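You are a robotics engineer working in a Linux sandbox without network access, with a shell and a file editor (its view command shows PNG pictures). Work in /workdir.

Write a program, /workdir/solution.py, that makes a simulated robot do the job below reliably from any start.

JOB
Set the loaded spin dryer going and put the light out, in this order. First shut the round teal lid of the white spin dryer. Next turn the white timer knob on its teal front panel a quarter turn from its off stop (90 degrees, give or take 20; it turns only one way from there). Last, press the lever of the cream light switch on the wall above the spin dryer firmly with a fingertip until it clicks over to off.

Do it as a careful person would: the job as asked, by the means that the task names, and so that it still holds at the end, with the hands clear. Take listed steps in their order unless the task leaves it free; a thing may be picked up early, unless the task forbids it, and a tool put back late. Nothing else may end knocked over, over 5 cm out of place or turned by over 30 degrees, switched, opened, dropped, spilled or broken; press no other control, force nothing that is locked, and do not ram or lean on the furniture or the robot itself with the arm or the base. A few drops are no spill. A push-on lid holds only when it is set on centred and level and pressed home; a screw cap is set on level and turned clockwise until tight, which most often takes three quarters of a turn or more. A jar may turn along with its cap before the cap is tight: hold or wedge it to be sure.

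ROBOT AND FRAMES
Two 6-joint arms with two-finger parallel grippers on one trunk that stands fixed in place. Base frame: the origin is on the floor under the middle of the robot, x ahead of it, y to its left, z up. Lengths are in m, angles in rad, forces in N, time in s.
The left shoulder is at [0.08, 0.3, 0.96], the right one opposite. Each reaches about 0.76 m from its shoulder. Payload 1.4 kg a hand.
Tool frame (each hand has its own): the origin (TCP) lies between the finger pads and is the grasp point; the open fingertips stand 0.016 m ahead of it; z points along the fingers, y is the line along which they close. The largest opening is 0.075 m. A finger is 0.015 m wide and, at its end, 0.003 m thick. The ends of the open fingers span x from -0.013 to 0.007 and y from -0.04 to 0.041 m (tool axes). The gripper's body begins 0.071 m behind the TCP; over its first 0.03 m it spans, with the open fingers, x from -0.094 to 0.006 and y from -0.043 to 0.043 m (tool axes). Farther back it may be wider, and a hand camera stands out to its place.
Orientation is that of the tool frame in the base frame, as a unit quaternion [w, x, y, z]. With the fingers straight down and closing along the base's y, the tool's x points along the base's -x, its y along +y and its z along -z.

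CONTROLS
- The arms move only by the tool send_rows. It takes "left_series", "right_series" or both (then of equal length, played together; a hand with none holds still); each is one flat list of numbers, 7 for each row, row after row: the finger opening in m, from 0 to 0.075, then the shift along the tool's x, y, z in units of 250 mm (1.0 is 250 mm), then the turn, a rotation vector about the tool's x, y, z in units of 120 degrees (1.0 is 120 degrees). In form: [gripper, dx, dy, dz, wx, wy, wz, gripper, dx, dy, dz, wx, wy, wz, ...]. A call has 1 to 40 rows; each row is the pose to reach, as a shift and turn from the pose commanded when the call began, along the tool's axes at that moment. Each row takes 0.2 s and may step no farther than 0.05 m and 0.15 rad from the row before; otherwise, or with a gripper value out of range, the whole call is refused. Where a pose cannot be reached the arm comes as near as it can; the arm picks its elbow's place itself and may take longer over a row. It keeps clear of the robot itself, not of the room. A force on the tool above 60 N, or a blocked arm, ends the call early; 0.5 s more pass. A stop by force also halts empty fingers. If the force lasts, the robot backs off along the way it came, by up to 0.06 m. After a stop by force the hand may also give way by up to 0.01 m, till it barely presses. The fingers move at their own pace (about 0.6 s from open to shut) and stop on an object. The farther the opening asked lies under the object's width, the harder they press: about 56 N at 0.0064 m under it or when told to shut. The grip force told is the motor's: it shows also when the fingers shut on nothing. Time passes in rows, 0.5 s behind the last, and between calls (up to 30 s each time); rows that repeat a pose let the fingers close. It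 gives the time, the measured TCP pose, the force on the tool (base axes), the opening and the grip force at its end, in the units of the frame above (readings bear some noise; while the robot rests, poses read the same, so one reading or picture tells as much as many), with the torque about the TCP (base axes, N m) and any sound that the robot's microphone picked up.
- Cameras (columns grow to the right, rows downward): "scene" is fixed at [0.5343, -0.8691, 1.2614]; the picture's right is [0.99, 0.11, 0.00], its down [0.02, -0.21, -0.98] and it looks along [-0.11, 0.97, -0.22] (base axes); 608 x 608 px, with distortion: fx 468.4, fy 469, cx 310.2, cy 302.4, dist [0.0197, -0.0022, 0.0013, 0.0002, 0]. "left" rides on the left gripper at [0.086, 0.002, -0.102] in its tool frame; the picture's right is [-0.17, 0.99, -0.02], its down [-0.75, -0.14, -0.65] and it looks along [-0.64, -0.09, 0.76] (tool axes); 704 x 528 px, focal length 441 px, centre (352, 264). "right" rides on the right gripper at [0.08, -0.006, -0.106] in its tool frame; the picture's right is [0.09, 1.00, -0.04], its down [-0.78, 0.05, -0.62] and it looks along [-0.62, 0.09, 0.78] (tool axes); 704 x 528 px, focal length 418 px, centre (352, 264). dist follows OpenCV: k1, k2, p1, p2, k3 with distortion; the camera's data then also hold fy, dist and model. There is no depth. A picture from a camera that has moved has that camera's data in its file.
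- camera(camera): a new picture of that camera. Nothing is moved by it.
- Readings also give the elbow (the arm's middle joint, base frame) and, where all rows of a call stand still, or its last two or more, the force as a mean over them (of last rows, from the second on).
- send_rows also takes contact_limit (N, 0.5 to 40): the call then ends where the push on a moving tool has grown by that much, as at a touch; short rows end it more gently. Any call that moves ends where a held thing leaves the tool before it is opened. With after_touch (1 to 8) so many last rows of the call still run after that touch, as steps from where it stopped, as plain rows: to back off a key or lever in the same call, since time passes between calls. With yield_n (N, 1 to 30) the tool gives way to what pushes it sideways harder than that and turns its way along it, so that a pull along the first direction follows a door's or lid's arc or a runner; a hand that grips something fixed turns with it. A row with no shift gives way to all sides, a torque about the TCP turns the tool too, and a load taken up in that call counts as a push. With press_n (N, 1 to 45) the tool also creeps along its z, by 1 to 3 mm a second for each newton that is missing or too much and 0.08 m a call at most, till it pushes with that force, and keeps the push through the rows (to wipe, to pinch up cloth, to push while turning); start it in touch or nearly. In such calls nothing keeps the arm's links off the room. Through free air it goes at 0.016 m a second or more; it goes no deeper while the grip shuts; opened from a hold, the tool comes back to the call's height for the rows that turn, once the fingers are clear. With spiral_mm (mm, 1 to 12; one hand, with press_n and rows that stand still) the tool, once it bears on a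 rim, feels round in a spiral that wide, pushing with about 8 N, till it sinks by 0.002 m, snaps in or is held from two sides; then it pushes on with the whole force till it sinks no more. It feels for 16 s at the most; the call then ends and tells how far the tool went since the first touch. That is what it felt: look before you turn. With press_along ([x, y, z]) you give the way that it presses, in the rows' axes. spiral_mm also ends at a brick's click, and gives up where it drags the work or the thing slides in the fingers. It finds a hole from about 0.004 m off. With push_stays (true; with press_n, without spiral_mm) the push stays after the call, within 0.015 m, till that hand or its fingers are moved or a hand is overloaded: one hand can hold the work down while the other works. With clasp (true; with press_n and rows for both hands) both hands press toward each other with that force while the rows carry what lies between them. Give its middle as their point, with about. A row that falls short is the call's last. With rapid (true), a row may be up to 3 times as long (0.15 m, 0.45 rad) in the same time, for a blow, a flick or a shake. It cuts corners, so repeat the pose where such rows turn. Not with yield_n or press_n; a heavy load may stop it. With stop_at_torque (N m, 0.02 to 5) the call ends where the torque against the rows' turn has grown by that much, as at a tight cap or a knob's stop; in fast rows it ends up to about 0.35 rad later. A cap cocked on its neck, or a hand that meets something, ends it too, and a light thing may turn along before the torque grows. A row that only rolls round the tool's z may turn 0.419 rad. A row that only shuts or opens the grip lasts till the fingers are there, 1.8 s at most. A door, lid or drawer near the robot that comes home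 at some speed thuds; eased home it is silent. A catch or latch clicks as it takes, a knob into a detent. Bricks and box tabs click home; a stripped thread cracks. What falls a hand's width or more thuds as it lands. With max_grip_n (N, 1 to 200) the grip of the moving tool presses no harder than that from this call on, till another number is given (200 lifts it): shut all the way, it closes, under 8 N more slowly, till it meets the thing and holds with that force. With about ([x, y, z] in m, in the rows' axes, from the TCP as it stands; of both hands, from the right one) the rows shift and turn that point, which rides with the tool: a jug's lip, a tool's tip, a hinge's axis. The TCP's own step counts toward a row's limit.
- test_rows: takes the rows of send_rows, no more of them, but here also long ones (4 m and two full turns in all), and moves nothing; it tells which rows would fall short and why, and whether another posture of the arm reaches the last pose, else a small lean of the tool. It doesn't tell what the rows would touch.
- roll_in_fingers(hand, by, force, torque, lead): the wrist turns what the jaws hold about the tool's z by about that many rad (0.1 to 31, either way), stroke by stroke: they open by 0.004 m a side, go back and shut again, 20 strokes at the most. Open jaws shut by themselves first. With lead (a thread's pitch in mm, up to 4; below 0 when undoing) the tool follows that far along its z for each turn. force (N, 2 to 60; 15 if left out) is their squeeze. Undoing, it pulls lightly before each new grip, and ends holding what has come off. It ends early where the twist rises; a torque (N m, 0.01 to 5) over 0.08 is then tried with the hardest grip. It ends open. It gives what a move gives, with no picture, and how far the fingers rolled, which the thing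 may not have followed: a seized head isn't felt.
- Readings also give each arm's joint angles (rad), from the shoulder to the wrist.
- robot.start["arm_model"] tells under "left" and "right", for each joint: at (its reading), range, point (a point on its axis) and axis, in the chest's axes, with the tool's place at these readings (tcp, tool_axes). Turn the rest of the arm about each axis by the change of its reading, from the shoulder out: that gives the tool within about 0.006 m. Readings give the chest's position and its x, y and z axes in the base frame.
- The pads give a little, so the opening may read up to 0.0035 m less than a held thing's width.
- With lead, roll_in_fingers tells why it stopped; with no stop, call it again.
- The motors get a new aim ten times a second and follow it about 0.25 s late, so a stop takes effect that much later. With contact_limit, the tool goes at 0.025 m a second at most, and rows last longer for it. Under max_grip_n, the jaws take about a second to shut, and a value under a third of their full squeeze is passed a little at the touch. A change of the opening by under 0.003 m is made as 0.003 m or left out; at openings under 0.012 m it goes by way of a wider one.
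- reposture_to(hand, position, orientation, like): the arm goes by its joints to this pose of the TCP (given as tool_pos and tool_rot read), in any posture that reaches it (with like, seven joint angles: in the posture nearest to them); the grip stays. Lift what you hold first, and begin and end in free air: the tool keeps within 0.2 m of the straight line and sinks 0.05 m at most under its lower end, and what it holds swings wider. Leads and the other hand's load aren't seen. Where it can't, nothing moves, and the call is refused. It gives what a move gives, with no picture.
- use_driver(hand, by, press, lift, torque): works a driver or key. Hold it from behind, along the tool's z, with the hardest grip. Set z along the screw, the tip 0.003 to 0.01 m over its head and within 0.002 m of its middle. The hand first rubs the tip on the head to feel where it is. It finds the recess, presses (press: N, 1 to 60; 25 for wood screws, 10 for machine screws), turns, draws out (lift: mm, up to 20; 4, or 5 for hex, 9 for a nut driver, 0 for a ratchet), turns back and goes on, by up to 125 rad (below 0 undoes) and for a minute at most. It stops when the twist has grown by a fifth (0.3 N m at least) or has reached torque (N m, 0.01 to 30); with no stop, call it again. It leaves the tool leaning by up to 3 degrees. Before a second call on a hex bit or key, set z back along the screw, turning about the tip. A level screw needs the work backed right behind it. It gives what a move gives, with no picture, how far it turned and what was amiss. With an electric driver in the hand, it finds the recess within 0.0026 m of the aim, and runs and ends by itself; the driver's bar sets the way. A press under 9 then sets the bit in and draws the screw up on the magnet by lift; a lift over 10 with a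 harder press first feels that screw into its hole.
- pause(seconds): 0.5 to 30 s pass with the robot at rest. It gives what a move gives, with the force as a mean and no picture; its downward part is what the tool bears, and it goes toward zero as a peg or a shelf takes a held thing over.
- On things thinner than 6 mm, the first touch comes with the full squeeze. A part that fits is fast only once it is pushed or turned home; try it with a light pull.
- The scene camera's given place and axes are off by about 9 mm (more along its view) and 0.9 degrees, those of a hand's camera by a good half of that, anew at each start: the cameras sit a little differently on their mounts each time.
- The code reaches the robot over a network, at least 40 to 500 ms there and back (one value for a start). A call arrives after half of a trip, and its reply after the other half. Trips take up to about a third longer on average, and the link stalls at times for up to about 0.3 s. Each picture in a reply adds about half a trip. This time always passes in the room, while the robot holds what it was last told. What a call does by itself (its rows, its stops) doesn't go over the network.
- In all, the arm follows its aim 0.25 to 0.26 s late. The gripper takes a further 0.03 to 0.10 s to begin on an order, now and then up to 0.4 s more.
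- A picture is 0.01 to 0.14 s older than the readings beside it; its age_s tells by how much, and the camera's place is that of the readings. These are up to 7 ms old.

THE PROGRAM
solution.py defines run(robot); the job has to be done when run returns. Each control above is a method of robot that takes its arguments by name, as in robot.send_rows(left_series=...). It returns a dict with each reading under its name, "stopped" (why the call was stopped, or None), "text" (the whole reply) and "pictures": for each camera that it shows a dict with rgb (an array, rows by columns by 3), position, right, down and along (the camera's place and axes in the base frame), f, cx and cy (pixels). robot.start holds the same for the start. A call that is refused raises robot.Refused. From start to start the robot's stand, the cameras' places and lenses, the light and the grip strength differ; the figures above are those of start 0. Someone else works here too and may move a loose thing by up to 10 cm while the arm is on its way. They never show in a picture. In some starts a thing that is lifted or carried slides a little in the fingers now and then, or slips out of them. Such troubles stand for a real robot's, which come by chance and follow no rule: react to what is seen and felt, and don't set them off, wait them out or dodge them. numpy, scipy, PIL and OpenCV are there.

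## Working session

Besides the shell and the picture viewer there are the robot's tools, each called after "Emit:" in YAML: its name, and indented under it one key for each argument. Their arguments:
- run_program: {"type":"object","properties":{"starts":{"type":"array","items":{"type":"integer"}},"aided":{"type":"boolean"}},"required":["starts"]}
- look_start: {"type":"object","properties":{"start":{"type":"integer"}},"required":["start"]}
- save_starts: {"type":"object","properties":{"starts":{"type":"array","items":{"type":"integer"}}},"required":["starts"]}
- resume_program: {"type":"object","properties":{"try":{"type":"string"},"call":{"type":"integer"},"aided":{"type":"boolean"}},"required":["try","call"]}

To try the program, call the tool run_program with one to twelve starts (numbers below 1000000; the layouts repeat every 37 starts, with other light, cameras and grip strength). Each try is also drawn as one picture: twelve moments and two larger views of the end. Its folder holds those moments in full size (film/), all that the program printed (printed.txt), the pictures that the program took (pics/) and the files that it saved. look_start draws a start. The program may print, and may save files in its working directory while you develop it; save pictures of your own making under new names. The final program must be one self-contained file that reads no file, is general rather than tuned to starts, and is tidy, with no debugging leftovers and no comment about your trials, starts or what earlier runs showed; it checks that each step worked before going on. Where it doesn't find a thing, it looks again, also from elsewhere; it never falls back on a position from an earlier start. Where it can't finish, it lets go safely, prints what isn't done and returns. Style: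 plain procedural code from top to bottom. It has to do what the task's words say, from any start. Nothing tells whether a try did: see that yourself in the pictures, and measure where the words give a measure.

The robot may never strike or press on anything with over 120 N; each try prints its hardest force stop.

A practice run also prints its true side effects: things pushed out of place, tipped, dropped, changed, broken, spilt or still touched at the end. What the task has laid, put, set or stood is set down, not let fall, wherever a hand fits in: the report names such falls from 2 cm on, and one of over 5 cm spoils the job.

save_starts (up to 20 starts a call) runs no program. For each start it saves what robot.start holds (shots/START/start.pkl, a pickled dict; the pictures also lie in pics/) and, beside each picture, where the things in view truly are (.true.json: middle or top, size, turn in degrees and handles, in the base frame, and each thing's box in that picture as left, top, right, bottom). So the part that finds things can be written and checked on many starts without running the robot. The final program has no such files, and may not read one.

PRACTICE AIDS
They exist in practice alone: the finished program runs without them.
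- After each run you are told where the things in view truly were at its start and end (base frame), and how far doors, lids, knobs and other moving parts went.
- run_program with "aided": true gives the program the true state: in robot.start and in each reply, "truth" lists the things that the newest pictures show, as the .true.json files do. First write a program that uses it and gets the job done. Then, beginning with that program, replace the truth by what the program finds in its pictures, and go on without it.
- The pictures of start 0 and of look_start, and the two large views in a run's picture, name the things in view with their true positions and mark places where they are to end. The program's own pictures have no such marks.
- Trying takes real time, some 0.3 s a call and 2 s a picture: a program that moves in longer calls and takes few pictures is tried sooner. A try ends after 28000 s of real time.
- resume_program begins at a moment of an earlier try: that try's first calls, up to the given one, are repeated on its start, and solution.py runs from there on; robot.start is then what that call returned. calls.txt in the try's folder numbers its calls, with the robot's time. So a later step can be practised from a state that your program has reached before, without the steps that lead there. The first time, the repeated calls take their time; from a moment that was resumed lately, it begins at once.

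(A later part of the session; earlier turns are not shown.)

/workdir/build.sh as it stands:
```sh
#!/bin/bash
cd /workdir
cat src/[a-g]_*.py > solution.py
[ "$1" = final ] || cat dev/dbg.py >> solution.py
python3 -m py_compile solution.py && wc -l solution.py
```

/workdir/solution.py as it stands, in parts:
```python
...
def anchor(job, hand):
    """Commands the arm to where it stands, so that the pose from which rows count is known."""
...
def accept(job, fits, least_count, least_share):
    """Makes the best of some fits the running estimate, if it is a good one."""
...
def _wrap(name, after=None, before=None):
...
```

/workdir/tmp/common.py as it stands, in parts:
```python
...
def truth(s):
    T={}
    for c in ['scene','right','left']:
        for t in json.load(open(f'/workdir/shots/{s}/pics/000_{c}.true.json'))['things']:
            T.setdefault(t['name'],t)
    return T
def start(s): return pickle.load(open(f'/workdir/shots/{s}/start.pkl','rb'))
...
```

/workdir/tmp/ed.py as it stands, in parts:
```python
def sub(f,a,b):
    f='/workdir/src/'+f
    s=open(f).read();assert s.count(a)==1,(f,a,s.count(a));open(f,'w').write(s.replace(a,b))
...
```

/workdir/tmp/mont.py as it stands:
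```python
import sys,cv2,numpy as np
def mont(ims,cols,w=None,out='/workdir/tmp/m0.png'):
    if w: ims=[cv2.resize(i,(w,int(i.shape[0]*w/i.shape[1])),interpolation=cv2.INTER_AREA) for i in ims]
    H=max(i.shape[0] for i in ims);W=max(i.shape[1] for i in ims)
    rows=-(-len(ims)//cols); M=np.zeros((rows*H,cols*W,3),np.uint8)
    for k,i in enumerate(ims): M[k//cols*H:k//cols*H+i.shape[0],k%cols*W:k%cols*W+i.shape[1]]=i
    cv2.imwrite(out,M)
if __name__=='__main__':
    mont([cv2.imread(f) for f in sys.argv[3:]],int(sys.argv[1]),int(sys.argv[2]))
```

```bash
cd /workdir; cat src/e_knob.py src/g_run.py; cat dev/dbg.py
```

```text
# The timer knob

def mark_angle(job, view):
    """How far the knob's red mark points clockwise from the off stop on its left, or None if it is not seen well."""
    if not track_dryer(job, view, panel_outline):
        return None
    view = seen_from(placed(view, job["estimate"]), -KNOB_HEIGHT * X, np.eye(3))
    face = np.stack(grid([0], *[np.linspace(-KNOB_R, KNOB_R, 121)] * 2), -1)
    face = face[np.linalg.norm(face, axis=1) < KNOB_R]
    red, green, _ = sample(view["log"], project(view, face)).T
    redness = red - green - np.median(red - green)
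    mark = face[redness > max(0.2, 0.5 * redness.max())]
    if unit(view["position"])[0] > -0.5 or not 120 < len(mark) < 600:
        return None
    along = np.linalg.svd(mark - mark.mean(0), full_matrices=False)[2][0]
    along *= np.sign(along @ mark.mean(0))
    return np.arctan2(along[2], along[1])


def plan_stroke(job):
    """The hand and its poses for going in to the knob, giving it a quarter turn and drawing back.

    Where the wrist is short of room, the fingers rock a little on the knob as they turn it.
    """
    slant, flatten, skew, middle, roll = (v[:, None] for v in grid(
        np.radians(np.arange(10, 47, 4)), [0.0, 0.2], [0.0, 0.1, 0.2], np.radians(np.arange(-90, 91, 5)), [0, np.pi]))
    progress = np.r_[0, 0, np.linspace(0, 1, 9), 1]
    stand_off = np.r_[0.065, 0.03, np.zeros(9), 0.05]
    rot = (turn(times(2.5 * stand_off, Y)) @ turn(times(middle + (progress - 0.5) * np.radians(93), X))
           @ turn(times(skew * (1 - 2 * progress), Z)) @ turn(times(slant - flatten * progress * (2 - progress), Y))
           @ pointing(X) @ turn(times(roll, Z)))
    pos = -times(0.015 + 0.01 * skew, X) - rot @ PADS - times(stand_off, rot[..., 2])
    plan = choose(job, pos, rot, OPEN, 0.5 * slant + 0.7 * flatten + 1.5 * skew)
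    if plan is None:
        raise RuntimeError("the timer knob is out of reach")
    return plan


def turn_knob(job, squeeze):
    """Turns the knob in one stroke, as it runs back once it is let go; gives the angle at which it was let go."""
    hand, pos, rot = plan_stroke(job)
    travel(job, hand, joints_for(job, hand, pos[0], rot[0]), OPEN)
    if not track_dryer(job, take_view(job, hand), panel_outline):
        raise RuntimeError("the front panel is not where it was seen")
    set_fingers(job, hand, AJAR)
    lead = settle(job, hand, pos[1], rot[1], AJAR, np.zeros(3))
    lead = settle(job, hand, pos[2], rot[2], AJAR, lead)
    set_fingers(job, hand, SHUT, squeeze)
    angle, way_out = 0.0, 0
    if holds_knob(job, hand):
        before = tool_pose(job, hand)[1]
        follow(job, hand, pos[3:-1] + lead / 2, rot[3:-1], SHUT, pace=0.6)
        felt = Rotation.from_matrix(tool_pose(job, hand)[1] @ before.T).as_rotvec()[0] * holds_knob(job, hand)
        seen = mark_angle(job, take_view(job, hand))
        angle, way_out = felt if seen is None else seen, -1
    set_fingers(job, hand, AJAR)
    follow(job, hand, pos[way_out], rot[way_out], AJAR)
    tuck(job, hand)
    return angle


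def holds_knob(job, hand):
    return abs(job["reading"][hand + "_finger_gap"] - 2 * KNOB_R) < 0.007


def set_timer(job):
    for squeeze in (35, 50, 60):
        if abs(np.degrees(turn_knob(job, squeeze)) - 90) < 17:
            return
        job["reading"] = job["robot"].pause(seconds=8)  # the timer has to be back at its stop for the next stroke
    raise RuntimeError("the timer knob does not follow the fingers")


# The job

def get_bearings(job):
    job.update(estimate=np.zeros(len(SPREAD)), covariance=np.diag(SPREAD ** 2), found=False)
    find_dryer(job)
    job["found"] = True
    read_lid(job)
    for hand in HANDS:
        survey(job, hand)


def back_off(job, hand):
    """Lets go, draws the fingers straight back from whatever they are at, and tucks the arm in."""
    if abs(posture(job, hand)[1:] - TUCKED).max() < 0.15:
        return
    gap = AJAR if job["reading"][hand + "_finger_gap"] > 0.005 else SHUT
    if clearance(job, hand, posture(job, hand), gap) < 0.03:
        pos, rot = tool_pose(job, hand)
        set_fingers(job, hand, gap)
        follow(job, hand, pos - 0.06 * rot[:, 2], rot, gap)
    tuck(job, hand)


def attempt(step, job, *arguments):
    """Runs a step and tells whether it went through."""
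    try:
        step(job, *arguments)
    except (RuntimeError, job["robot"].Refused) as trouble:
        print(f"Trouble: {trouble}.")
        return False
    return True


def run(robot):
    job = {"robot": robot, "reading": robot.start, "aim": {}, "lid": np.radians(60), "mount": {},
           "finger pictures": {hand: [make_view(hand, robot.start["pictures"][hand], robot.start)["log"]]
                               for hand in HANDS}}
    to_do = [(shut_lid, "shutting the lid"), (set_timer, "turning the timer"), (switch_off, "putting the light out")]
    for _ in range(3):
        if attempt(get_bearings, job):
            while to_do and attempt(to_do[0][0], job):
                to_do.pop(0)
        clear = [attempt(back_off, job, hand) for hand in HANDS if job["found"]]
        if not to_do or not all(clear):
            break
    if to_do:
        print("Not done: " + ", ".join(name for _, name in to_do) + ".")
    else:
        print("Done: the lid is shut, the timer was given a quarter turn and the light is off.")


import pickle, traceback
np.set_printoptions(precision=3, suppress=True, linewidth=220)
LOG = []; MOV = []
def tool_place(job, h): return tool_pose(job, h)[0]
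def _truth(job):
    t = job["reading"].get("truth")
    if not t: return ""
    T = {x["name"]: x for x in (t["things"] if isinstance(t, dict) else t)}
    return [T[k]["now"] if k in T else None for k in ["spin dryer lid", "spin dryer timer", "sink light switch"]]
def _wrap(name, after=None, before=None):
    f = globals().get(name)
    if f is None: return
    def g(*a, **k):
        if before: before(*a, **k)
        r = f(*a, **k)
        if after: after(r, *a, **k)
        return r
    globals()[name] = g
def _play(r, job, hand, aims, gap, *a, **k):
    R = job["reading"]; o, D = dryer_frame(job["estimate"])
    err = (read_pose(R, hand)[0] - forward(hand, job["aim"][hand])[0]) @ D
    MOV.append((hand, job["aim"][hand].copy(), {k: x for k, x in R.items() if k not in ("pictures", "truth", "text")}, _truth(job), [f.name for f in traceback.extract_stack() if f.name not in ("g", "_play")][3:]))
    extra = {k: v for k, v in R.items() if not k.startswith(("left", "right", "chest", "time", "text", "pictures", "truth", "stopped"))}
    lines = [l for l in R["text"].split("\n") if not l.startswith(("left", "right", "chest", "time"))]
    print("   ", hand[0], "t", R["time_s"], "at", tool_place(job, hand), "lag", (err * 1000).round(), "F", (R[hand + "_contact_force"] @ D).round(), "g", R[hand + "_finger_gap"], _truth(job), extra or "", lines or "")
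_wrap("play", _play)
def _view(v, job, name):
    LOG.append(dict(view={k: x for k, x in v.items() if k not in ("log", "teal", "free", "rgb", "yellow")}, png=cv2.imencode(".png", v["rgb"])[1], reading={k: x for k, x in job["reading"].items() if k != "pictures"},
                    free=np.packbits(v["free"] > 0.5), estimate=job["estimate"].copy(), covariance=job["covariance"].copy(), lid=job["lid"], where=[f.name for f in traceback.extract_stack() if f.name not in ("g", "_view")][3:]))
    print("  view", len(LOG) - 1, name)
_wrap("take_view", _view)
_E = [0]
def _acc0(job, *a): _E[0] = [tool_place(job, h) for h in HANDS] + [job["estimate"][SWITCH].copy()]
def _acc(r, job, fits, *a):
    b = max(fits, key=lambda f: f[0] * f[1], default=(0, 0))
    print("  fit", r, b[0], round(b[1], 2), "jump", *[((tool_place(job, h) - e) * 1000).round() for h, e in zip(HANDS, _E[0])], "dryer", job["estimate"][:4], "sw", job["estimate"][SWITCH])
    if not r: print("MISS", len(LOG) - 1)
    LOG[-1]["fit"] = r, b[0], b[1]
    LOG[-1]["after"] = job["estimate"].copy()
_wrap("accept", _acc, _acc0)
def _choose(r, job, pos, rot, gap, dislike, lid=None, **k):
    if r is None: return print("  choose NONE")
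    q = joints_for(job, *r)
    print("  choose", r[0], "z", r[2][0][:, 2], "x", r[2][0][:, 0], "joint %.2f" % joint_room(job, r[0], q).min(), "room %.3f" % clearance(job, r[0], q, gap, lid, True).min())
_wrap("choose", _choose)
_wrap("read_lid", lambda r, job: print("LID", np.degrees(job["lid"]).round(1), _truth(job)))
_wrap("mark_angle", lambda r, job, h: print("MARK", r and np.degrees(r).round(1)))
_wrap("turn_knob", lambda r, job, h: print("KNOB", np.degrees(r).round(1)))
_N = [0]
_wrap("bear_down", lambda r, job, h: print("steps", len(MOV) - _N[0], r), lambda *a: _N.__setitem__(0, len(MOV)))
_wrap("lever_votes", lambda r, *a: print("%.2f" % r))
_wrap("press_lid", lambda r, job, o: print("felt", r, round(job["lid"] * 0.25, 4)))
for _n in []:
    _wrap(_n, None, lambda *a, _n=_n, **k: print(_n))
for _n in ["press_lever"]:
    _wrap(_n, lambda r, *a, _n=_n, **k: print(_n, "->", r))
_run = run
def run(robot):
    import contextlib
    try:
        with open("trace.txt", "w") as f, contextlib.redirect_stdout(f): _run(robot)
    except Exception as e: print("EXC", repr(e), [(f.name, f.lineno) for f in traceback.extract_tb(e.__traceback__) if f.name != "g"])
    pickle.dump(MOV, open("mov.pkl", "wb"))
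    pickle.dump(LOG, open("log.pkl", "wb"))
    F = lambda w: max([np.linalg.norm(m[2][m[0] + "_contact_force"]) for m in MOV if w in m[4]], default=0)
    S = lambda w: min([e["fit"][2] for e in LOG if w in e["where"] and "fit" in e], default=0)
    print("F", *["%.0f" % F(w) for w in ("travel", "lower_lid", "press_lid", "turn_knob", "press_lever")], "share", *["%.2f" % S(w) for w in ("find_dryer", "survey", "turn_knob", "switch_off")], end=" ")
    print(" | ".join(l.strip() for l in open("trace.txt") if l[0] != " "))
```

```bash
cd /workdir; cat src/f_switch.py
```

```text
# The light switch

def at_switch(view, estimate):
    """The view with its camera's place given from the middle of the switch."""
    return seen_from(placed(view, estimate), estimate[SWITCH], np.eye(3))


def switch_outline(eye):
    edges = [edge("faint", p + PLATE_THICK / 2 * X, tangent, outward)
             for p, tangent, outward in rectangle(PLATE_HALF, -PLATE_HIGH, PLATE_HIGH, 0.005, 0.009)]
    for screw in (SCREW_Z * Z, -SCREW_Z * Z):
        outward, tangent = (v @ pointing(screw - eye).T for v in ring(16))
        edges.append(edge("black", screw + SCREW_R * outward, tangent, outward))
    return edges


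def switch_guess(view, middle, reach):
    """Where the wall looks most like a label, two screws and a lever on a bare plate."""
    z, y = np.mgrid[-reach - 0.06:reach + 0.06:0.001, -reach - 0.04:reach + 0.04:0.001]
    spots = middle + times(y, Y) + times(z, Z)
    pixels = project(view, spots)
    grey, free = sample(view["log"], pixels).mean(-1), cv2.erode(sample(view["free"], pixels), np.ones((9, 9)))
    detail = free * np.minimum(cv2.GaussianBlur(abs(grey - cv2.GaussianBlur(grey, (0, 0), 2.5)), (0, 0), 2) / 0.05, 1)
    z, y = np.mgrid[-60:61, -40:41] * 0.001
    parts = [(abs(y) < 0.013) & (abs(z - LABEL_Z) < 0.004), np.hypot(y, z - SCREW_Z) < SCREW_R,
             np.hypot(y, z + SCREW_Z) < SCREW_R, np.hypot(y, z) < LEVER_HALF]
    bare = (abs(y) < 0.026) & (z > -0.048) & (z < 0.036) & (abs(z - 0.004) > 0.02)
    bare &= np.hypot(y, abs(z) - SCREW_Z) > 0.008
    clutter, *shown = (cv2.matchTemplate(detail, np.float32(p / p.sum()), cv2.TM_CCORR) for p in (bare, *parts))
    score = (np.mean(shown, 0) + np.min(shown[:3], 0)) / 2 - 1.5 * clutter
    return spots[60:-60, 40:-40].reshape(-1, 3)[score.argmax()]


def track_switch(job, view, reach):
    """Seeks the switch within reach of where the estimate has it, and puts it where this picture shows it."""
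    middle = job["estimate"][SWITCH].copy()
    forget(job, SWITCH, middle)
    here, fits = placed(view, job["estimate"]), []
    for spot in middle + times(np.linspace(-0.024, 0.024, 7), unit(middle - here["position"])):
        for place in (spot, switch_guess(here, spot, reach)):
            guess = job["estimate"].copy()
            guess[SWITCH] = place
            fits.append(fit(lambda e: at_switch(view, e), switch_outline, guess, job["estimate"], job["covariance"],
                            (10, 7, 5, 4, 3)))
    return accept(job, fits, 28, 0.68)


def lever_votes(view, tilt):
    """How clearly a picture, seen from the switch, shows the lever's end at an upward tilt."""
    axes, votes = turn(tilt * Y), []
    for p, tangent, outward in rectangle(LEVER_HALF, -LEVER_THICK / 2, LEVER_THICK / 2, 0.002, 0.002):
        in_picture = edge_in_picture(view, (p - LEVER_LENGTH * X) @ axes.T, axes @ tangent, axes @ outward)
        votes.extend(np.minimum(edge_strength(view, "faint", *in_picture, 2)[0].max(1), 1))
    return np.mean(votes)


def find_switch(job):
    """Seeks the switch on the wall above the dryer, from several places with either hand."""
    wall = np.array([WALL_X - PLATE_THICK, 0.1, 0.6])
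    forget(job, SWITCH, wall)
    for hand in HANDS:
        postures, directions = viewpoints(job, hand, wall, 0.3, 0.5)
        for way in (-X, -X - 0.5 * Z, 0.5 * Y - X)[:len(postures)]:
            travel(job, hand, postures[(directions @ way).argmax()], OPEN)
            if track_switch(job, take_view(job, hand), 0.25):
                return hand
        tuck(job, hand)
    raise RuntimeError("the light switch is not to be seen")


def plan_press(job):
    """The hand and its poses, from the switch, for looking at it, going in above the lever and coming down on it."""
    heading, rise = (v[:, None] for v in grid(np.radians(np.arange(-60, 61, 4)), np.radians(np.arange(-20, 41, 4))))
    rot = pointing(times(np.cos(heading), X) + times(np.sin(heading), Y) + times(np.tan(rise), Z)).repeat(6, 1)
    heights = [-0.02, 0.026, 0.026, 0.026, 0.004, 0.026]
    advances = [-0.07, -0.03, -0.006, 0.008, 0.008, 0.02]  # the last pose only asks for reach to spare
    pos = -0.016 * X + times(heights, Z) + times(advances, rot[..., 2]) - rot @ FINGERTIP
    plan = choose(job, job["estimate"][SWITCH] + pos, rot, SHUT, 0.3 * abs(heading) + abs(rise))
    if plan is None:
        raise RuntimeError("the light switch is out of reach")
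    return plan[0], plan[1] - job["estimate"][SWITCH], plan[2]


def lever_is_down(job, hand, clicked):
    """Looks at the switch; after a click, less is asked of the picture."""
    view = take_view(job, hand)
    if track_switch(job, view, 0.03):
        view = at_switch(view, job["estimate"])
        return lever_votes(view, -LEVER_THROW) - lever_votes(view, LEVER_THROW) > (0.0 if clicked else 0.4)
    if not clicked:
        raise RuntimeError("the light switch is not where it was seen")
    return True


def heard_click(job):
    return "click" in str(job["reading"].get("heard"))


def bear_down(job, hand):
    """Presses down harder step by step till there is a click, by aiming each soft joint past its place."""
    rest, q, height = job["aim"][hand], posture(job, hand), tool_pose(job, hand)[0][2]
    leverage = (forward(hand, q)[0] - forward(hand, q + 1e-4 * np.eye(6))[0])[:, 2] / 1e-4
    for force in (2, 4, 6, 8, 11, 14, 17, 20, 24, 28, 32):
        slipped = tool_pose(job, hand)[0][2] < height - 0.03
        if slipped or heard_click(job):
            return
        play(job, hand, [rest + force * leverage / STIFFNESS], SHUT, pace=0.4)


def press_lever(job, hand, pos, rot, deeper):
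    """Pushes the lever down with the tips of the shut fingers and draws back; tells whether it clicked."""
    set_fingers(job, hand, SHUT)
    follow(job, hand, job["estimate"][SWITCH] + pos[1:3], rot[1:3], SHUT)
    track_switch(job, take_view(job, hand), 0.015)
    pos = job["estimate"][SWITCH] + pos + deeper * rot[..., 2]
    lead = settle(job, hand, pos[3], rot[3], SHUT, np.zeros(3))
    follow(job, hand, pos[4] + lead * (0.5, 0.5, 0), rot[4], SHUT, pace=0.15)
    bear_down(job, hand)
    clicked, here = heard_click(job), tool_pose(job, hand)[0]
    follow(job, hand, np.array([here, here - 0.04 * X, pos[0]]), rot[:3], SHUT)
    set_fingers(job, hand, OPEN)
    return clicked


def switch_off(job):
    viewer = find_switch(job)
    hand, pos, rot = plan_press(job)
    if viewer != hand:
        tuck(job, viewer)
    travel(job, hand, joints_for(job, hand, job["estimate"][SWITCH] + pos[0], rot[0]), OPEN)
    if lever_is_down(job, hand, False):
        return
    for deeper in (0.0, 0.004, 0.008):
        if lever_is_down(job, hand, press_lever(job, hand, pos, rot, deeper)):
            return
    raise RuntimeError("the switch's lever does not go over")
```

```bash
cd /workdir; cat tmp/ed.py; echo ------; cat tmp/sim.py; ls; ls runs 2>/dev/null | tail -30
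```

```text
def sub(f,a,b):
    f='/workdir/src/'+f
    s=open(f).read();assert s.count(a)==1,(f,a,s.count(a));open(f,'w').write(s.replace(a,b))
def cut(f,a,b,new):
    f='/workdir/src/'+f
    s=open(f).read();i=s.index(a);j=s.index(b,i+1) if b else len(s);open(f,'w').write(s[:i]+new+s[j:])
------
# kinematic dry run of all the planning, on all layouts, with random joint offsets
exec(open('w.py').read())
import sys
class Kin:
    Refused=ValueError
    def __init__(s,d):
        s.start=d;s.r={k:v for k,v in d.items() if k!='pictures'};s.p={h:read_pose(d,h) for h in HANDS};s.r['stopped']=None;s.rows=0;s.worst=1
    def out(s):
        for h in HANDS:
            x,y,z,w=Rotation.from_matrix(s.p[h][1]).as_quat();s.r[h+'_tool_pos']=list(s.p[h][0]);s.r[h+'_tool_rot']=[w,x,y,z]
        return dict(s.r)
    def pause(s,seconds): return s.out()
    def reposture_to(s,**k): return s.out()
    def send_rows(s,left_series=None,right_series=None,**k):
        h='left' if left_series else 'right';rows=np.reshape(left_series or right_series,(-1,7));s.rows+=len(rows)
        p,R=s.p[h];P=np.r_[[p],p+rows[:,1:4]@R.T*.25];RR=np.r_[[R],R@turn(rows[:,4:]*np.radians(120))]
        assert np.linalg.norm(np.diff(P,axis=0),axis=1).max()<.05 and Rotation.from_matrix(RR[:-1].transpose(0,2,1)@RR[1:]).magnitude().max()<.15
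        s.p[h]=P[-1],RR[-1];s.r[h+'_finger_gap']=.038 if rows[-1,0]==0 and s.knob else rows[-1,0]
        return s.out()
take_view=lambda job,n:None
track_dryer=lambda *a:True
mark_angle=lambda *a:1.57
def track_switch(job,*a): job['estimate'][SWITCH]=.408,.14,.575;return True
at_switch=lambda *a:None
lever_votes=lambda v,t:-t
_ch=choose;INFO=[]
def choose(job,pos,rot,gap,dislike,lid=None,**k):
    r=_ch(job,pos,rot,gap,dislike,lid,**k)
    if r is None: INFO.append('NONE');return r
    q=joints_for(job,*r);z=r[2][len(q)//2][:,2]
    mm=np.minimum(q-LOW,HIGH-q);INFO.append('%s h%3d p%3d j%.2f c%.3f'%(r[0][0]+'%2d,%d'%np.unravel_index(mm.argmin(),mm.shape),np.degrees(np.arctan2(z[1],z[0])),np.degrees(np.arcsin(z[2])),joint_room(job,r[0],q).min(),clearance(job,r[0],q,gap,lid,True).min())+(' k%2d'%np.degrees(abs(r[2][2][0,1])) if len(q)==12 else ''));return r
rng=np.random.default_rng(int(sys.argv[1]))
for s in range(37):
    d=start(s);T=truth(s);o,a=frame_of(T);job=newjob();rb=job['robot']=Kin(d);rb.knob=False
    job.update(reading=d,aim={},lid=np.radians(rng.uniform(40,92)));job['way back']={};job['estimate'][:4]=np.r_[o+rng.normal(size=3)*.008,a];job['estimate'][25:]=rng.normal(size=12)*SPREAD[25:]*.8
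    job['estimate'][[28,34]]+=.03
    job['estimate'][SWITCH]=.408,.14,.575
    INFO.clear();t=time.time();l0=job['lid']
    try:
        for h in HANDS: anchor(job,h);play(job,h,[np.r_[job['aim'][h][0],TUCKED]],OPEN)
        for h in HANDS: tuck(job,h)
        for h in HANDS: survey(job,h)
        if job['lid']>np.radians(50): lower_lid(job)
        else: INFO.append(' '*24)
        for h in HANDS: tuck(job,h)
        press_lid(job,.04)
        for h in HANDS: tuck(job,h)
        rb.knob=True
        turn_knob(job,25);rb.knob=False
        switch_off(job)
        for h in HANDS: tuck(job,h)
    except (RuntimeError,TypeError,ValueError) as e: INFO.append('ERR '+str(e))
    print('%2d %2d'%(s,np.degrees(l0)),' | '.join(INFO),rb.rows,'%.1fs'%(time.time()-t))
__pycache__
build.sh
dev
pics
runs
shots
solution.py
src
start0
tmp
010_start10
010_start2
010_start24
010_start32
011_start10
011_start24
011_start29
011_start32
011_start35
011_start6
012_start39
012_start43
012_start47
012_start52
012_start58
012_start61
012_start69
012_start72
013_start111
013_start112
013_start114
013_start115
013_start116
013_start118
013_start119
013_start120
013_start122
013_start123
013_start124
013_start125
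```

```bash
cd /workdir; cp -r src src_v13; cd tmp; cat w.py | head -40; cat ../runs/013_start118/printed.txt; ls ../runs/013_start118; grep -n "KNOB\|MARK" -B14 ../runs/013_start118/trace.txt | cut -c1-220 | head -40
```

```text
from common import *
from mont import mont
import time,glob
for f in sorted(glob.glob('/workdir/src/[a-f]_*.py')): exec(compile(open(f).read(),f,'exec'))
def draw(view,edges,txt=''):
    im=np.ascontiguousarray(view['rgb'][...,::-1]).copy()
    im[view['free']<.5]=im[view['free']<.5]//2+np.array([60,0,0],np.uint8)
    for kind,p,_,_ in edges:
        for u in project(view,p):
            if abs(u).max()<2000: cv2.circle(im,tuple(int(round(k)) for k in u),2,{'teal':(0,0,255),'tinted':(255,0,255),'plain':(0,255,255)}.get(kind,(0,255,0)),-1)
    cv2.putText(im,txt,(5,25),0,.8,(0,255,0),2)
    return im
class Fake:
    def pause(s,seconds): return s.r
    def camera(s,camera): return {'pictures':{camera:s.p}}
def newjob(): return {'robot':Fake(),'estimate':np.zeros(len(SPREAD)),'covariance':np.diag(SPREAD**2),'finger pictures':{'left':[],'right':[]},'mount':{}}
def feed(job,n,r,p):
    job['robot'].r=r;job['robot'].p=p;return take_view(job,n)
_acc=accept
LAST=[0]
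def accept(job,fits,*n):
    LAST[0]=[(int(f[0]),round(float(f[1]),2)) for f in fits];return _acc(job,fits,*n)
def load(run):
    out=[]
    for e in pickle.load(open(f'/workdir/runs/{run}/log.pkl','rb')):
        out.append(e)
    return out
def view_of(e):
    rgb=cv2.imdecode(e['png'],1);v=make_view('scene',dict(e['view'],rgb=rgb),None);v.update(e['view'])
    v['free']=np.unpackbits(e['free'])[:rgb.shape[0]*rgb.shape[1]].reshape(rgb.shape[:2]).astype(np.float32)
    return v
F 13 6 13 5 12 share 0.91 0.85 0.94 0.78 LID 51.0 | LID 40.5 | felt True 0.0008 | LID 0.0 | MARK 81.8 | KNOB 81.8 | 0.42 | 0.86 | steps 5 None | press_lever -> True | 1.00 | 0.20 | Done: the lid is shut, the timer was given a quarter turn and the light is off.
calls.txt
film
film.png
log.pkl
mov.pkl
pics
printed.txt
solution.py
trace.txt
54-  fit True 177 0.88 jump [-0. -0. -0.] [-0.  0.  0.] dryer [ 0.51  -0.056  0.683  0.783] sw [0. 0. 0.]
55-LID 0.0 
56-  choose right z [ 0.823 -0.196 -0.533] x [-0.563 -0.401 -0.723] joint 0.21 room 0.025
57-    r t 87.8 at [-0.073  0.014  0.04 ] lag [4. 1. 3.] F [2. 0. 0.] g 0.075   
58-  view 14 right
59-  fit True 77 0.94 jump [-0. -0. -0.] [-1.  0. -1.] dryer [ 0.51  -0.056  0.683  0.783] sw [0. 0. 0.]
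60-    r t 90.8 at [-0.074  0.013  0.038] lag [3. 0. 3.] F [1. 0. 2.] g 0.062   
61-    r t 92.1 at [-0.05   0.007  0.017] lag [-1.  1.  3.] F [-1.  2.  4.] g 0.062   
62-    r t 92.9 at [-0.048  0.006  0.015] lag [-0.  1.  3.] F [-2.  2.  2.] g 0.062   
63-    r t 94.2 at [-0.022  0.     0.001] lag [-0.  1.  3.] F [-1.  1.  4.] g 0.062   
64-    r t 96.4 at [-0.022  0.001  0.   ] lag [-0.  1.  2.] F [-1.  0.  2.] g 0.0393   
65-    r t 101.9 at [-0.022 -0.    -0.002] lag [-0.  1. -1.] F [-2.  2.  3.] g 0.0379   
66-  view 15 right
67-  fit True 46 1.0 jump [ 0. -0.  0.] [-0.  1.  1.] dryer [ 0.51  -0.056  0.683  0.783] sw [0. 0. 0.]
68:MARK 81.8
69-    r t 104.9 at [-0.022  0.001  0.001] lag [0. 1. 1.] F [-1.  1.  3.] g 0.062   
70-    r t 106.7 at [-0.067 -0.019  0.01 ] lag [-1.  1. -6.] F [ 3.  1. -5.] g 0.062   
71-    r t 111.7 at [-0.289  0.097  0.322] lag [ 4. -1.  2.] F [ 1. -1.  4.] g 0.075   
72:KNOB 81.8
```

```bash
cd /workdir; for r in runs/012_* runs/013_*; do echo $r $(grep -h "MARK\|felt\|steps" $r/trace.txt | tr '\n' ' '); done; grep -n "felt" -B8 runs/013_start115/trace.txt | cut -c1-200; for r in runs/013_*; do echo $r; grep "felt" -B3 $r/trace.txt | cut -c1-200| head -2; done
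```

```text
runs/012_start39 felt True 0.0 MARK 91.1 steps 3 True
runs/012_start43 felt True 0.0 MARK None steps 7 True
runs/012_start47 felt True 0.0123 MARK 84.7 steps 1 True
runs/012_start52 felt True 0.0083 MARK 89.0 steps 7 True
runs/012_start58 felt True 0.0063 MARK 82.9 steps 4 True
runs/012_start61 felt True 0.0 MARK 89.1 steps 2 True
runs/012_start69 felt True 0.0 MARK None steps 5 True
runs/012_start72 felt True 0.0 MARK 88.3 steps 0 True
runs/013_start111 felt True 0.0 MARK 92.6 steps 1 None
runs/013_start112 felt True 0.0 MARK 92.7 steps 2 None
runs/013_start114 felt True 0.0 MARK 90.0 steps 3 None
runs/013_start115 felt True 0.0 MARK None steps 2 None
runs/013_start116 felt True 0.0 MARK 91.5 steps 4 None
runs/013_start118 felt True 0.0008 MARK 81.8 steps 5 None
runs/013_start119 felt True 0.0 MARK 89.7 steps 1 None
runs/013_start120 felt True 0.0 MARK 92.9 steps 1 None
runs/013_start122 felt True 0.0 MARK 91.0 steps 3 None
runs/013_start123 felt True 0.0014 MARK 90.1 steps 2 None
runs/013_start124 felt True 0.0018 MARK 91.5 steps 5 None
runs/013_start125 felt True 0.0028 MARK 90.7 steps 5 None
25-  view 7 right
26-  fit True 135 0.86 jump [-0.  0.  0.] [-1.  3. -1.] dryer [0.44  0.365 0.686 1.621] sw [0. 0. 0.]
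27-    r t 49.6 at [-0.466  0.316  0.317] lag [ 0. -2.  2.] F [ 1. -4.  4.] g 0.075   
28-  choose left z [ 0.196 -0.731 -0.654] x [-0.612  0.43  -0.664] joint 0.72 room 0.021
29-    l t 54.0 at [0.22  0.082 0.352] lag [2. 3. 1.] F [ 2. -0. -0.] g 0.0   
30-    l t 58.5 at [0.122 0.077 0.164] lag [ 4. -2.  6.] F [0. 1. 2.] g 0.0   
31-    l t 62.5 at [0.121 0.077 0.153] lag [ 4. -1. 34.] F [-3. 16. 32.] g 0.0   
32-    l t 65.2 at [0.127 0.08  0.224] lag [-2.  1. -5.] F [ 3. -4. -2.] g 0.0   
33:felt True 0.0
runs/013_start111
    l t 83.8 at [0.12  0.078 0.165] lag [ 2. -0.  7.] F [-2.  6.  0.] g 0.0   
    l t 87.7 at [0.12  0.077 0.154] lag [ 2. -1. 36.] F [-1.  5. 13.] g 0.0   
runs/013_start112
    l t 73.3 at [0.121 0.077 0.167] lag [ 3. -1.  8.] F [-2.  9.  0.] g 0.0   
    l t 77.0 at [0.121 0.077 0.156] lag [ 3. -1. 37.] F [ 1.  2. 13.] g 0.0   
runs/013_start114
    l t 69.6 at [0.118 0.079 0.165] lag [1. 0. 7.] F [-3.  8.  1.] g 0.0   
    l t 73.2 at [0.119 0.072 0.151] lag [ 2. -6. 33.] F [-0.  3. 12.] g 0.0   
runs/013_start115
    l t 58.5 at [0.122 0.077 0.164] lag [ 4. -2.  6.] F [0. 1. 2.] g 0.0   
    l t 62.5 at [0.121 0.077 0.153] lag [ 4. -1. 34.] F [-3. 16. 32.] g 0.0   
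runs/013_start116
    l t 74.2 at [0.12  0.078 0.167] lag [ 2. -1.  8.] F [-0.  1.  2.] g 0.0   
    l t 77.9 at [0.12  0.076 0.157] lag [ 2. -2. 39.] F [ 1.  3. 13.] g 0.0   
runs/013_start118
    l t 68.6 at [0.12  0.078 0.167] lag [ 2. -1.  8.] F [0. 2. 2.] g 0.0   
    l t 72.3 at [0.124 0.066 0.159] lag [  6. -14.  40.] F [-1.  4. 12.] g 0.0  {'heard': 'thud'} ['heard: thud']
runs/013_start119
    l t 52.6 at [0.125 0.076 0.168] lag [ 5. -2. 10.] F [ 1. -0.  2.] g 0.0   
    l t 56.3 at [0.126 0.076 0.156] lag [ 6. -3. 37.] F [ 0.  6. 16.] g 0.0   
runs/013_start120
    l t 62.2 at [0.122 0.077 0.167] lag [ 2. -2.  9.] F [0. 2. 2.] g 0.0   
    l t 66.0 at [0.122 0.077 0.154] lag [ 2. -2. 35.] F [ 1.  5. 15.] g 0.0   
runs/013_start122
    l t 72.5 at [0.12  0.078 0.166] lag [2. 0. 8.] F [-2.  7.  1.] g 0.0   
    l t 76.2 at [0.121 0.077 0.156] lag [ 3. -1. 37.] F [ 2.  3. 14.] g 0.0   
runs/013_start123
    l t 78.4 at [0.121 0.078 0.165] lag [ 3. -0.  6.] F [1. 0. 2.] g 0.0   
    l t 82.1 at [0.122 0.078 0.16 ] lag [ 4. -1. 41.] F [-0.  6. 16.] g 0.0   
runs/013_start124
    l t 73.0 at [0.121 0.078 0.167] lag [ 4. -0.  9.] F [-3. 10.  1.] g 0.0   
    l t 76.6 at [0.122 0.077 0.16 ] lag [ 4. -1. 42.] F [ 0.  4. 14.] g 0.0   
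runs/013_start125
    l t 79.7 at [0.122 0.077 0.167] lag [ 4. -1.  9.] F [-2.  7.  2.] g 0.0   
    l t 83.5 at [0.122 0.077 0.161] lag [ 4. -2. 43.] F [ 0.  5. 16.] g 0.0   
```

```bash
cd /workdir/tmp; cat common.py; ls ../shots | wc -l; python3 - <<'E'
from common import *
import os
vals=[]
for s in sorted(os.listdir('../shots'),key=int):
    T=truth(int(s))
    vals.append((s,[T[k].get('now') if k in T else None for k in ["spin dryer lid", "spin dryer timer", "sink light switch"]]))
print(vals)
T=truth(0)
for k in T: print(k, {a:b for a,b in T[k].items() if a not in ('box',)})
E
```

```text
import json,pickle,numpy as np,glob,os
def truth(s):
    T={}
    for c in ['scene','right','left']:
        for t in json.load(open(f'/workdir/shots/{s}/pics/000_{c}.true.json'))['things']:
            T.setdefault(t['name'],t)
    return T
def start(s): return pickle.load(open(f'/workdir/shots/{s}/start.pkl','rb'))
def allstarts(): return sorted(int(os.path.basename(p)) for p in glob.glob('/workdir/shots/*'))
import cv2
np.set_printoptions(precision=4,suppress=True,linewidth=200)
def frame_of(T):
    L=T['spin dryer lid'];K=T['spin dryer timer']
    v=np.array(L['pivot'])-K['pivot']; a=np.arctan2(v[1],v[0])
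    return np.array(K['pivot']),a
def Rz(a): return np.array([[np.cos(a),-np.sin(a),0],[np.sin(a),np.cos(a),0],[0,0,1]])
def proj(p,X):
    d=X-p['position']; z=d@p['along']; x=d@p['right']/z; y=d@p['down']/z
    if 'dist' in p:
        k1,k2,p1,p2,k3=p['dist']; r2=x*x+y*y; g=1+k1*r2+k2*r2**2+k3*r2**3
        x,y=x*g+2*p1*x*y+p2*(r2+2*x*x), y*g+p1*(r2+2*y*y)+2*p2*x*y
    return np.stack([p['f']*x+p['cx'],p.get('fy',p['f'])*y+p['cy']],-1)
def rect(p,o,u,v,ur,vr,res):
    U,V=np.meshgrid(np.arange(*ur,res),np.arange(*vr,res))
    q=proj(p,o+U[...,None]*u+V[...,None]*v).astype(np.float32)
    return cv2.remap(p['rgb'],q[...,0],q[...,1],cv2.INTER_CUBIC)[...,::-1]
40
[('0', [68.3, 0.0, 36.0]), ('1', [52.8, 0.0, 36.0]), ('2', [67.1, 0.0, 36.0]), ('3', [74.5, 0.0, 36.0]), ('4', [40.5, 0.0, 36.0]), ('5', [65.1, 0.0, 36.0]), ('6', [45.3, 0.0, 36.0]), ('7', [51.5, 0.0, 36.0]), ('8', [45.0, 0.0, None]), ('9', [49.1, 0.0, 36.0]), ('10', [76.0, 0.0, None]), ('11', [59.6, 0.0, 36.0]), ('12', [81.4, 0.0, 36.0]), ('13', [84.5, 0.0, 36.0]), ('14', [55.3, 0.0, 36.0]), ('15', [43.4, 0.0, None]), ('16', [58.7, 0.0, 36.0]), ('17', [39.7, 0.0, 36.0]), ('18', [88.0, 0.0, 36.0]), ('19', [44.9, 0.0, 36.0]), ('20', [82.7, 0.0, 36.0]), ('21', [62.4, 0.0, 36.0]), ('22', [84.2, 0.0, None]), ('23', [73.9, 0.0, 36.0]), ('24', [86.1, 0.0, 36.0]), ('25', [79.5, 0.0, 36.0]), ('26', [66.9, 0.0, 36.0]), ('27', [84.4, 0.0, 36.0]), ('28', [83.5, 0.0, 36.0]), ('29', [52.0, 0.0, 36.0]), ('30', [41.0, 0.0, 36.0]), ('31', [69.1, 0.0, 36.0]), ('32', [71.9, 0.0, 36.0]), ('33', [84.8, 0.0, 36.0]), ('34', [80.0, 0.0, 36.0]), ('35', [71.2, 0.0, 36.0]), ('36', [76.7, 0.0, None]), ('37', [68.3, 0.0, 36.0]), ('38', [52.8, 0.0, 36.0]), ('39', [67.1, 0.0, 36.0])]
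spin dryer lid {'name': 'spin dryer lid', 'centre': [0.728, 0.126, 0.97], 'handles': [[0.719, 0.116, 1.102]], 'moves': 'turns', 'axis': [-0.71, 0.7, 0.0], 'pivot': [0.777, 0.176, 0.818], 'now': 68.3, 'shut_open': [0.0, 88.0]}
spin dryer timer {'name': 'spin dryer timer', 'centre': [0.517, -0.089, 0.673], 'handles': [[0.516, -0.089, 0.673]], 'moves': 'turns', 'axis': [0.7, 0.71, 0.0], 'pivot': [0.524, -0.081, 0.673], 'now': 0.0, 'shut_open': [0.0, 180.0]}
sink light switch {'name': 'sink light switch', 'centre': [0.704, 0.301, 1.251], 'handles': [[0.7, 0.297, 1.253]], 'moves': 'turns', 'axis': [-0.71, 0.7, 0.0], 'pivot': [0.711, 0.308, 1.248], 'now': 36.0, 'shut_open': [0.0, 36.0]}
spin dryer plug {'name': 'spin dryer plug', 'centre': [0.68, 0.333, 0.618], 'size': [0.036, 0.04, 0.043], 'yaw': -45.0, 'tilt': 90, 'foot_top_z': [0.598, 0.638]}
spin dryer basket {'name': 'spin dryer basket', 'centre': [0.661, 0.058, 0.624], 'moves': 'turns', 'axis': [0.0, 0.0, 1.0], 'pivot': [0.661, 0.058, 0.598], 'now': 0.0, 'shut_open': [0.0, 360.0]}
```

```bash
cd /workdir/tmp; python3 - <<'E'
from ed import *
sub('f_switch.py','accept(job, fits, 28, 0.68)','accept(job, fits, 28, 0.62)')
sub('e_knob.py','(35, 50, 60)','(45, 55, 60)')
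E
cat > ../dev/fault.py <<'E'


import zlib
_FAULTS = set()
def _stack(): return [f.name for f in traceback.extract_stack()]
_cnt = {}
def _after_follow(r, job, hand, *a, **k):
    s = _stack()
    for w in ("lower_lid", "press_lid", "press_lever"):
        if w in s and "settle" not in s: _cnt[w] = _cnt.get(w, 0) + 1
    for name, w, n in (("A", "lower_lid", 1), ("B", "press_lid", 2), ("D", "press_lever", 2)):
        if name in _FAULTS and w in s and _cnt.get(w) == n:
            _FAULTS.discard(name); anchor(job, hand); raise RuntimeError("fault " + name)
_wrap("follow", _after_follow)
def _after_holds(r, job, hand):
    if "C" in _FAULTS:
        _FAULTS.discard("C"); anchor(job, hand); raise RuntimeError("fault C")
_wrap("holds_knob", _after_holds)
_spot = spot_dryer
def spot_dryer(job, view):
    if "E" in _FAULTS and view["name"] == "scene": return False
    return _spot(job, view)
_turn = turn_knob
def turn_knob(job, s):
    a = _turn(job, s)
    if "F" in _FAULTS:
        _FAULTS.discard("F"); return 0.5
    return a
_run2 = run
def run(robot):
    p = robot.start["pictures"]["scene"]["position"]
    _FAULTS.update(PICK.get(round(float(p[0]), 3), ""))
    print("faults", sorted(_FAULTS))
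    _run2(robot)
E
python3 - <<'E'
from common import *
pick={}
for s,f in ((3,'AC'),(12,'BD'),(20,'EF'),(25,'AD'),(28,'BCE'),(33,'ACE')):
    pick[round(float(start(s)['pictures']['scene']['position'][0]),3)]=f
open('../dev/fault.py','a').write('PICK = %r\n'%pick);print(pick)
E
cd ..; ./build.sh; cat dev/fault.py >> solution.py; python3 -m py_compile solution.py
```

```text
{0.2: 'AC', 0.672: 'BD', 0.436: 'EF', 0.389: 'AD', 0.809: 'BCE', -0.335: 'ACE'}
1125 solution.py
```

Emit:
run_program:
  starts: [3,12,20,25,28,33]

```text
start 3: the program ran to its end; ended at 293 s after 165 calls; force stops 0; side effects: none; picture: runs/014_start3/film.png
truly, at the start (base frame, m): spin dryer lid middle [0.701, 0.161, 0.984], turned to 74.5 degrees (shut 0.0, open 88.0); spin dryer timer middle [0.485, -0.073, 0.68], turned to 0.0 degrees (shut 0.0, open 180.0); sink light switch middle [0.659, 0.323, 1.259], turned to 36.0 degrees (shut 0.0, open 36.0); spin dryer plug middle [0.635, 0.354, 0.625], turned -43.0 degrees; spin dryer basket middle [0.625, 0.079, 0.632], turned to 0.0 degrees (shut 0.0, open 360.0)
truly, at the end (base frame, m): spin dryer lid middle [0.624, 0.077, 0.817], turned to -0.0 degrees (shut 0.0, open 88.0); spin dryer timer middle [0.485, -0.073, 0.68], turned to 3.9 degrees (shut 0.0, open 180.0); sink light switch middle [0.659, 0.323, 1.252], turned to -0.0 degrees (shut 0.0, open 36.0)
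truly, parts that move: spin dryer lid turns from 0 (shut) to 88 (open) degrees: 74.5 at the start, -0 to 74.5 on the way, -0 at the end; spin dryer timer turns from 0 (shut) to 180 (open) degrees: 0 at the start, 0 to 90.8 on the way, 3.9 at the end; sink light switch turns from 0 (shut) to 36 (open) degrees: 36 at the start, -0 to 36 on the way, -0 at the end; spin dryer basket turns from 0 (shut) to 360 (open) degrees: 0 at the start, 0 to 7848.8 on the way, 7848.8 at the end
faults ['A', 'C']
F 10 8 15 6 14 share 0.98 0.79 0.92 0.75 LID 73.5 | Trouble: fault A. | LID 73.5 | LID 40.5 | felt True 0.0 | LID 0.0 | Trouble: fault C. | LID 0.0 | MARK 91.1 | KNOB 91.1 | 0.61 | 0.87 | steps 6 None | press_lever -> True | 1.00 | 0.21 | Done: the lid is shut, the timer was given a quarter turn and the light is off.

start 12: the program ran to its end; ended at 273 s after 172 calls; force stops 0; side effects: none; picture: runs/014_start12/film.png
truly, at the start (base frame, m): spin dryer lid middle [0.735, 0.218, 0.976], turned to 81.4 degrees (shut 0.0, open 88.0); spin dryer timer middle [0.498, -0.023, 0.668], turned to 0.0 degrees (shut 0.0, open 180.0); sink light switch middle [0.685, 0.366, 1.246], turned to 36.0 degrees (shut 0.0, open 36.0); spin dryer plug middle [0.661, 0.399, 0.613], turned -44.0 degrees; spin dryer basket middle [0.643, 0.124, 0.619], turned to 0.0 degrees (shut 0.0, open 360.0)
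truly, at the end (base frame, m): spin dryer lid middle [0.641, 0.122, 0.804], turned to -0.0 degrees (shut 0.0, open 88.0); spin dryer timer middle [0.498, -0.023, 0.668], turned to 3.9 degrees (shut 0.0, open 180.0); sink light switch middle [0.685, 0.366, 1.239], turned to -0.0 degrees (shut 0.0, open 36.0)
truly, parts that move: spin dryer lid turns from 0 (shut) to 88 (open) degrees: 81.4 at the start, -0 to 81.4 on the way, -0 at the end; spin dryer timer turns from 0 (shut) to 180 (open) degrees: 0 at the start, 0 to 91.2 on the way, 3.9 at the end; sink light switch turns from 0 (shut) to 36 (open) degrees: 36 at the start, -0 to 36 on the way, -0 at the end; spin dryer basket turns from 0 (shut) to 360 (open) degrees: 0 at the start, 0 to 10953 on the way, 10953 at the end
faults ['B', 'D']
F 14 10 21 6 11 share 0.79 0.26 0.96 0.78 LID 79.5 | MISS 5 | LID 40.5 | Trouble: fault B. | MISS 12 | MISS 15 | LID 0.0 | MISS 17 | MISS 18 | felt True 0.0067 | LID 0.0 | MARK 90.4 | KNOB 90.4 | 0.27 | 0.71 | Trouble: fault D. | MISS 31 | MISS 34 | LID 0.0 | MISS 37 | 0.93 | 0.09 | Done: the lid is shut, the timer was given a quarter turn and the light is off.

start 20: the program ran to its end; ended at 193 s after 108 calls; force stops 0; side effects: none; picture: runs/014_start20/film.png
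truly, at the start (base frame, m): spin dryer lid middle [0.734, 0.073, 0.983], turned to 82.7 degrees (shut 0.0, open 88.0); spin dryer timer middle [0.466, -0.138, 0.674], turned to 0.0 degrees (shut 0.0, open 180.0); sink light switch middle [0.7, 0.224, 1.252], turned to 36.0 degrees (shut 0.0, open 36.0); spin dryer plug middle [0.681, 0.26, 0.619], turned -52.0 degrees
truly, at the end (base frame, m): spin dryer lid middle [0.626, -0.012, 0.81], turned to -0.0 degrees (shut 0.0, open 88.0); spin dryer timer middle [0.466, -0.138, 0.674], turned to 3.9 degrees (shut 0.0, open 180.0); sink light switch middle [0.7, 0.224, 1.245], turned to -0.0 degrees (shut 0.0, open 36.0)
truly, parts that move: spin dryer lid turns from 0 (shut) to 88 (open) degrees: 82.7 at the start, -0 to 82.7 on the way, -0 at the end; spin dryer timer turns from 0 (shut) to 180 (open) degrees: 0 at the start, 0 to 88.6 on the way, 3.9 at the end; sink light switch turns from 0 (shut) to 36 (open) degrees: 36 at the start, -0 to 36 on the way, -0 at the end; spin dryer basket turns from 0 (shut) to 360 (open) degrees: 0 at the start, 0 to 18359.7 on the way, 18359.7 at the end
faults ['E', 'F']
F 10 11 16 5 13 share 0.97 0.78 0.93 0.78 LID 81.0 | LID 40.5 | felt True 0.0007 | MISS 13 | LID 0.0 | MARK 87.7 | KNOB 87.7 | MARK 87.0 | KNOB 87.0 | 0.33 | 0.90 | steps 2 None | press_lever -> True | 0.99 | 0.08 | Done: the lid is shut, the timer was given a quarter turn and the light is off.

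start 25: the program ran to its end; ended at 303 s after 178 calls; force stops 0; side effects: none; picture: runs/014_start25/film.png
truly, at the start (base frame, m): spin dryer lid middle [0.742, 0.116, 0.977], turned to 79.5 degrees (shut 0.0, open 88.0); spin dryer timer middle [0.487, -0.098, 0.67], turned to 0.0 degrees (shut 0.0, open 180.0); sink light switch middle [0.711, 0.272, 1.248], turned to 36.0 degrees (shut 0.0, open 36.0); spin dryer plug middle [0.69, 0.307, 0.614], turned -50.0 degrees; spin dryer basket middle [0.645, 0.035, 0.621], turned to 0.0 degrees (shut 0.0, open 360.0)
truly, at the end (base frame, m): spin dryer lid middle [0.644, 0.033, 0.806], turned to -0.0 degrees (shut 0.0, open 88.0); spin dryer timer middle [0.487, -0.098, 0.67], turned to 3.8 degrees (shut 0.0, open 180.0); sink light switch middle [0.711, 0.272, 1.241], turned to -0.0 degrees (shut 0.0, open 36.0)
truly, parts that move: spin dryer lid turns from 0 (shut) to 88 (open) degrees: 79.5 at the start, -0 to 79.5 on the way, -0 at the end; spin dryer timer turns from 0 (shut) to 180 (open) degrees: 0 at the start, 0 to 90.2 on the way, 3.8 at the end; sink light switch turns from 0 (shut) to 36 (open) degrees: 36 at the start, -0 to 36 on the way, -0 at the end; spin dryer basket turns from 0 (shut) to 360 (open) degrees: 0 at the start, 0 to 11797.8 on the way, 11797.8 at the end
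faults ['A', 'D']
F 14 10 14 5 15 share 0.87 0.75 0.92 0.85 MISS 2 | LID 78.0 | MISS 5 | Trouble: fault A. | MISS 11 | LID 76.5 | MISS 14 | LID 40.5 | felt True 0.0 | LID 0.0 | MARK 89.8 | KNOB 89.8 | 0.59 | 0.88 | Trouble: fault D. | MISS 31 | LID 0.0 | MISS 34 | 0.59 | 0.86 | steps 3 None | press_lever -> True | 1.00 | 0.26 | Done: the lid is shut, the timer was given a quarter turn and the light is off.

start 28: the program ran to its end; ended at 317 s after 178 calls; force stops 0; side effects: none; picture: runs/014_start28/film.png
truly, at the start (base frame, m): spin dryer lid middle [0.763, 0.154, 0.984], turned to 83.5 degrees (shut 0.0, open 88.0); spin dryer timer middle [0.522, -0.091, 0.674], turned to 0.0 degrees (shut 0.0, open 180.0); sink light switch middle [0.709, 0.299, 1.253], turned to 36.0 degrees (shut 0.0, open 36.0); spin dryer plug middle [0.685, 0.331, 0.619], turned -45.0 degrees; spin dryer basket middle [0.667, 0.056, 0.626], turned to 0.0 degrees (shut 0.0, open 360.0)
truly, at the end (base frame, m): spin dryer lid middle [0.665, 0.055, 0.811], turned to -0.0 degrees (shut 0.0, open 88.0); spin dryer timer middle [0.522, -0.091, 0.674], turned to 4.0 degrees (shut 0.0, open 180.0); sink light switch middle [0.709, 0.299, 1.246], turned to -0.0 degrees (shut 0.0, open 36.0)
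truly, parts that move: spin dryer lid turns from 0 (shut) to 88 (open) degrees: 83.5 at the start, -0 to 83.5 on the way, -0 at the end; spin dryer timer turns from 0 (shut) to 180 (open) degrees: 0 at the start, 0 to 92.2 on the way, 4 at the end; sink light switch turns from 0 (shut) to 36 (open) degrees: 36 at the start, -0 to 36 on the way, -0 at the end; spin dryer basket turns from 0 (shut) to 360 (open) degrees: 0 at the start, 0 to 7406.6 on the way, 7406.6 at the end
faults ['B', 'C', 'E']
F 13 11 14 6 14 share 0.82 0.79 0.98 0.81 LID 84.0 | LID 40.5 | Trouble: fault B. | LID 0.0 | felt True 0.0049 | LID 0.0 | Trouble: fault C. | LID 0.0 | MARK 92.2 | KNOB 92.2 | 0.37 | 0.88 | steps 7 None | press_lever -> True | 0.82 | 0.15 | Done: the lid is shut, the timer was given a quarter turn and the light is off.

start 33: the program ran to its end; ended at 267 s after 156 calls; force stops 0; side effects: none; picture: runs/014_start33/film.png
truly, at the start (base frame, m): spin dryer lid middle [0.706, 0.128, 0.981], turned to 84.8 degrees (shut 0.0, open 88.0); spin dryer timer middle [0.439, -0.094, 0.67], turned to 0.0 degrees (shut 0.0, open 180.0); sink light switch middle [0.664, 0.274, 1.248], turned to 36.0 degrees (shut 0.0, open 36.0); spin dryer plug middle [0.643, 0.309, 0.615], turned -50.0 degrees; spin dryer basket middle [0.598, 0.037, 0.622], turned to 0.0 degrees (shut 0.0, open 360.0)
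truly, at the end (base frame, m): spin dryer lid middle [0.596, 0.036, 0.807], turned to -0.0 degrees (shut 0.0, open 88.0); spin dryer timer middle [0.439, -0.094, 0.67], turned to 3.9 degrees (shut 0.0, open 180.0); sink light switch middle [0.664, 0.274, 1.248], turned to 36.0 degrees (shut 0.0, open 36.0)
truly, parts that move: spin dryer lid turns from 0 (shut) to 88 (open) degrees: 84.8 at the start, -0 to 84.8 on the way, -0 at the end; spin dryer timer turns from 0 (shut) to 180 (open) degrees: 0 at the start, 0 to 86.1 on the way, 3.9 at the end; sink light switch turns from 0 (shut) to 36 (open) degrees: 36 at the start, 36 to 36 on the way, 36 at the end; spin dryer basket turns from 0 (shut) to 360 (open) degrees: 0 at the start, 0 to 7056.8 on the way, 7056.8 at the end
faults ['A', 'C', 'E']
F 12 9 21 6 0 share 0.97 0.50 0.89 0.00 LID 84.0 | Trouble: fault A. | LID 82.5 | LID 42.0 | felt True 0.005 | LID 0.0 | Trouble: fault C. | MISS 28 | LID 0.0 | MISS 30 | MARK 85.9 | Trouble: the right arm did not arrive. | Not done: turning the timer, putting the light out.
```

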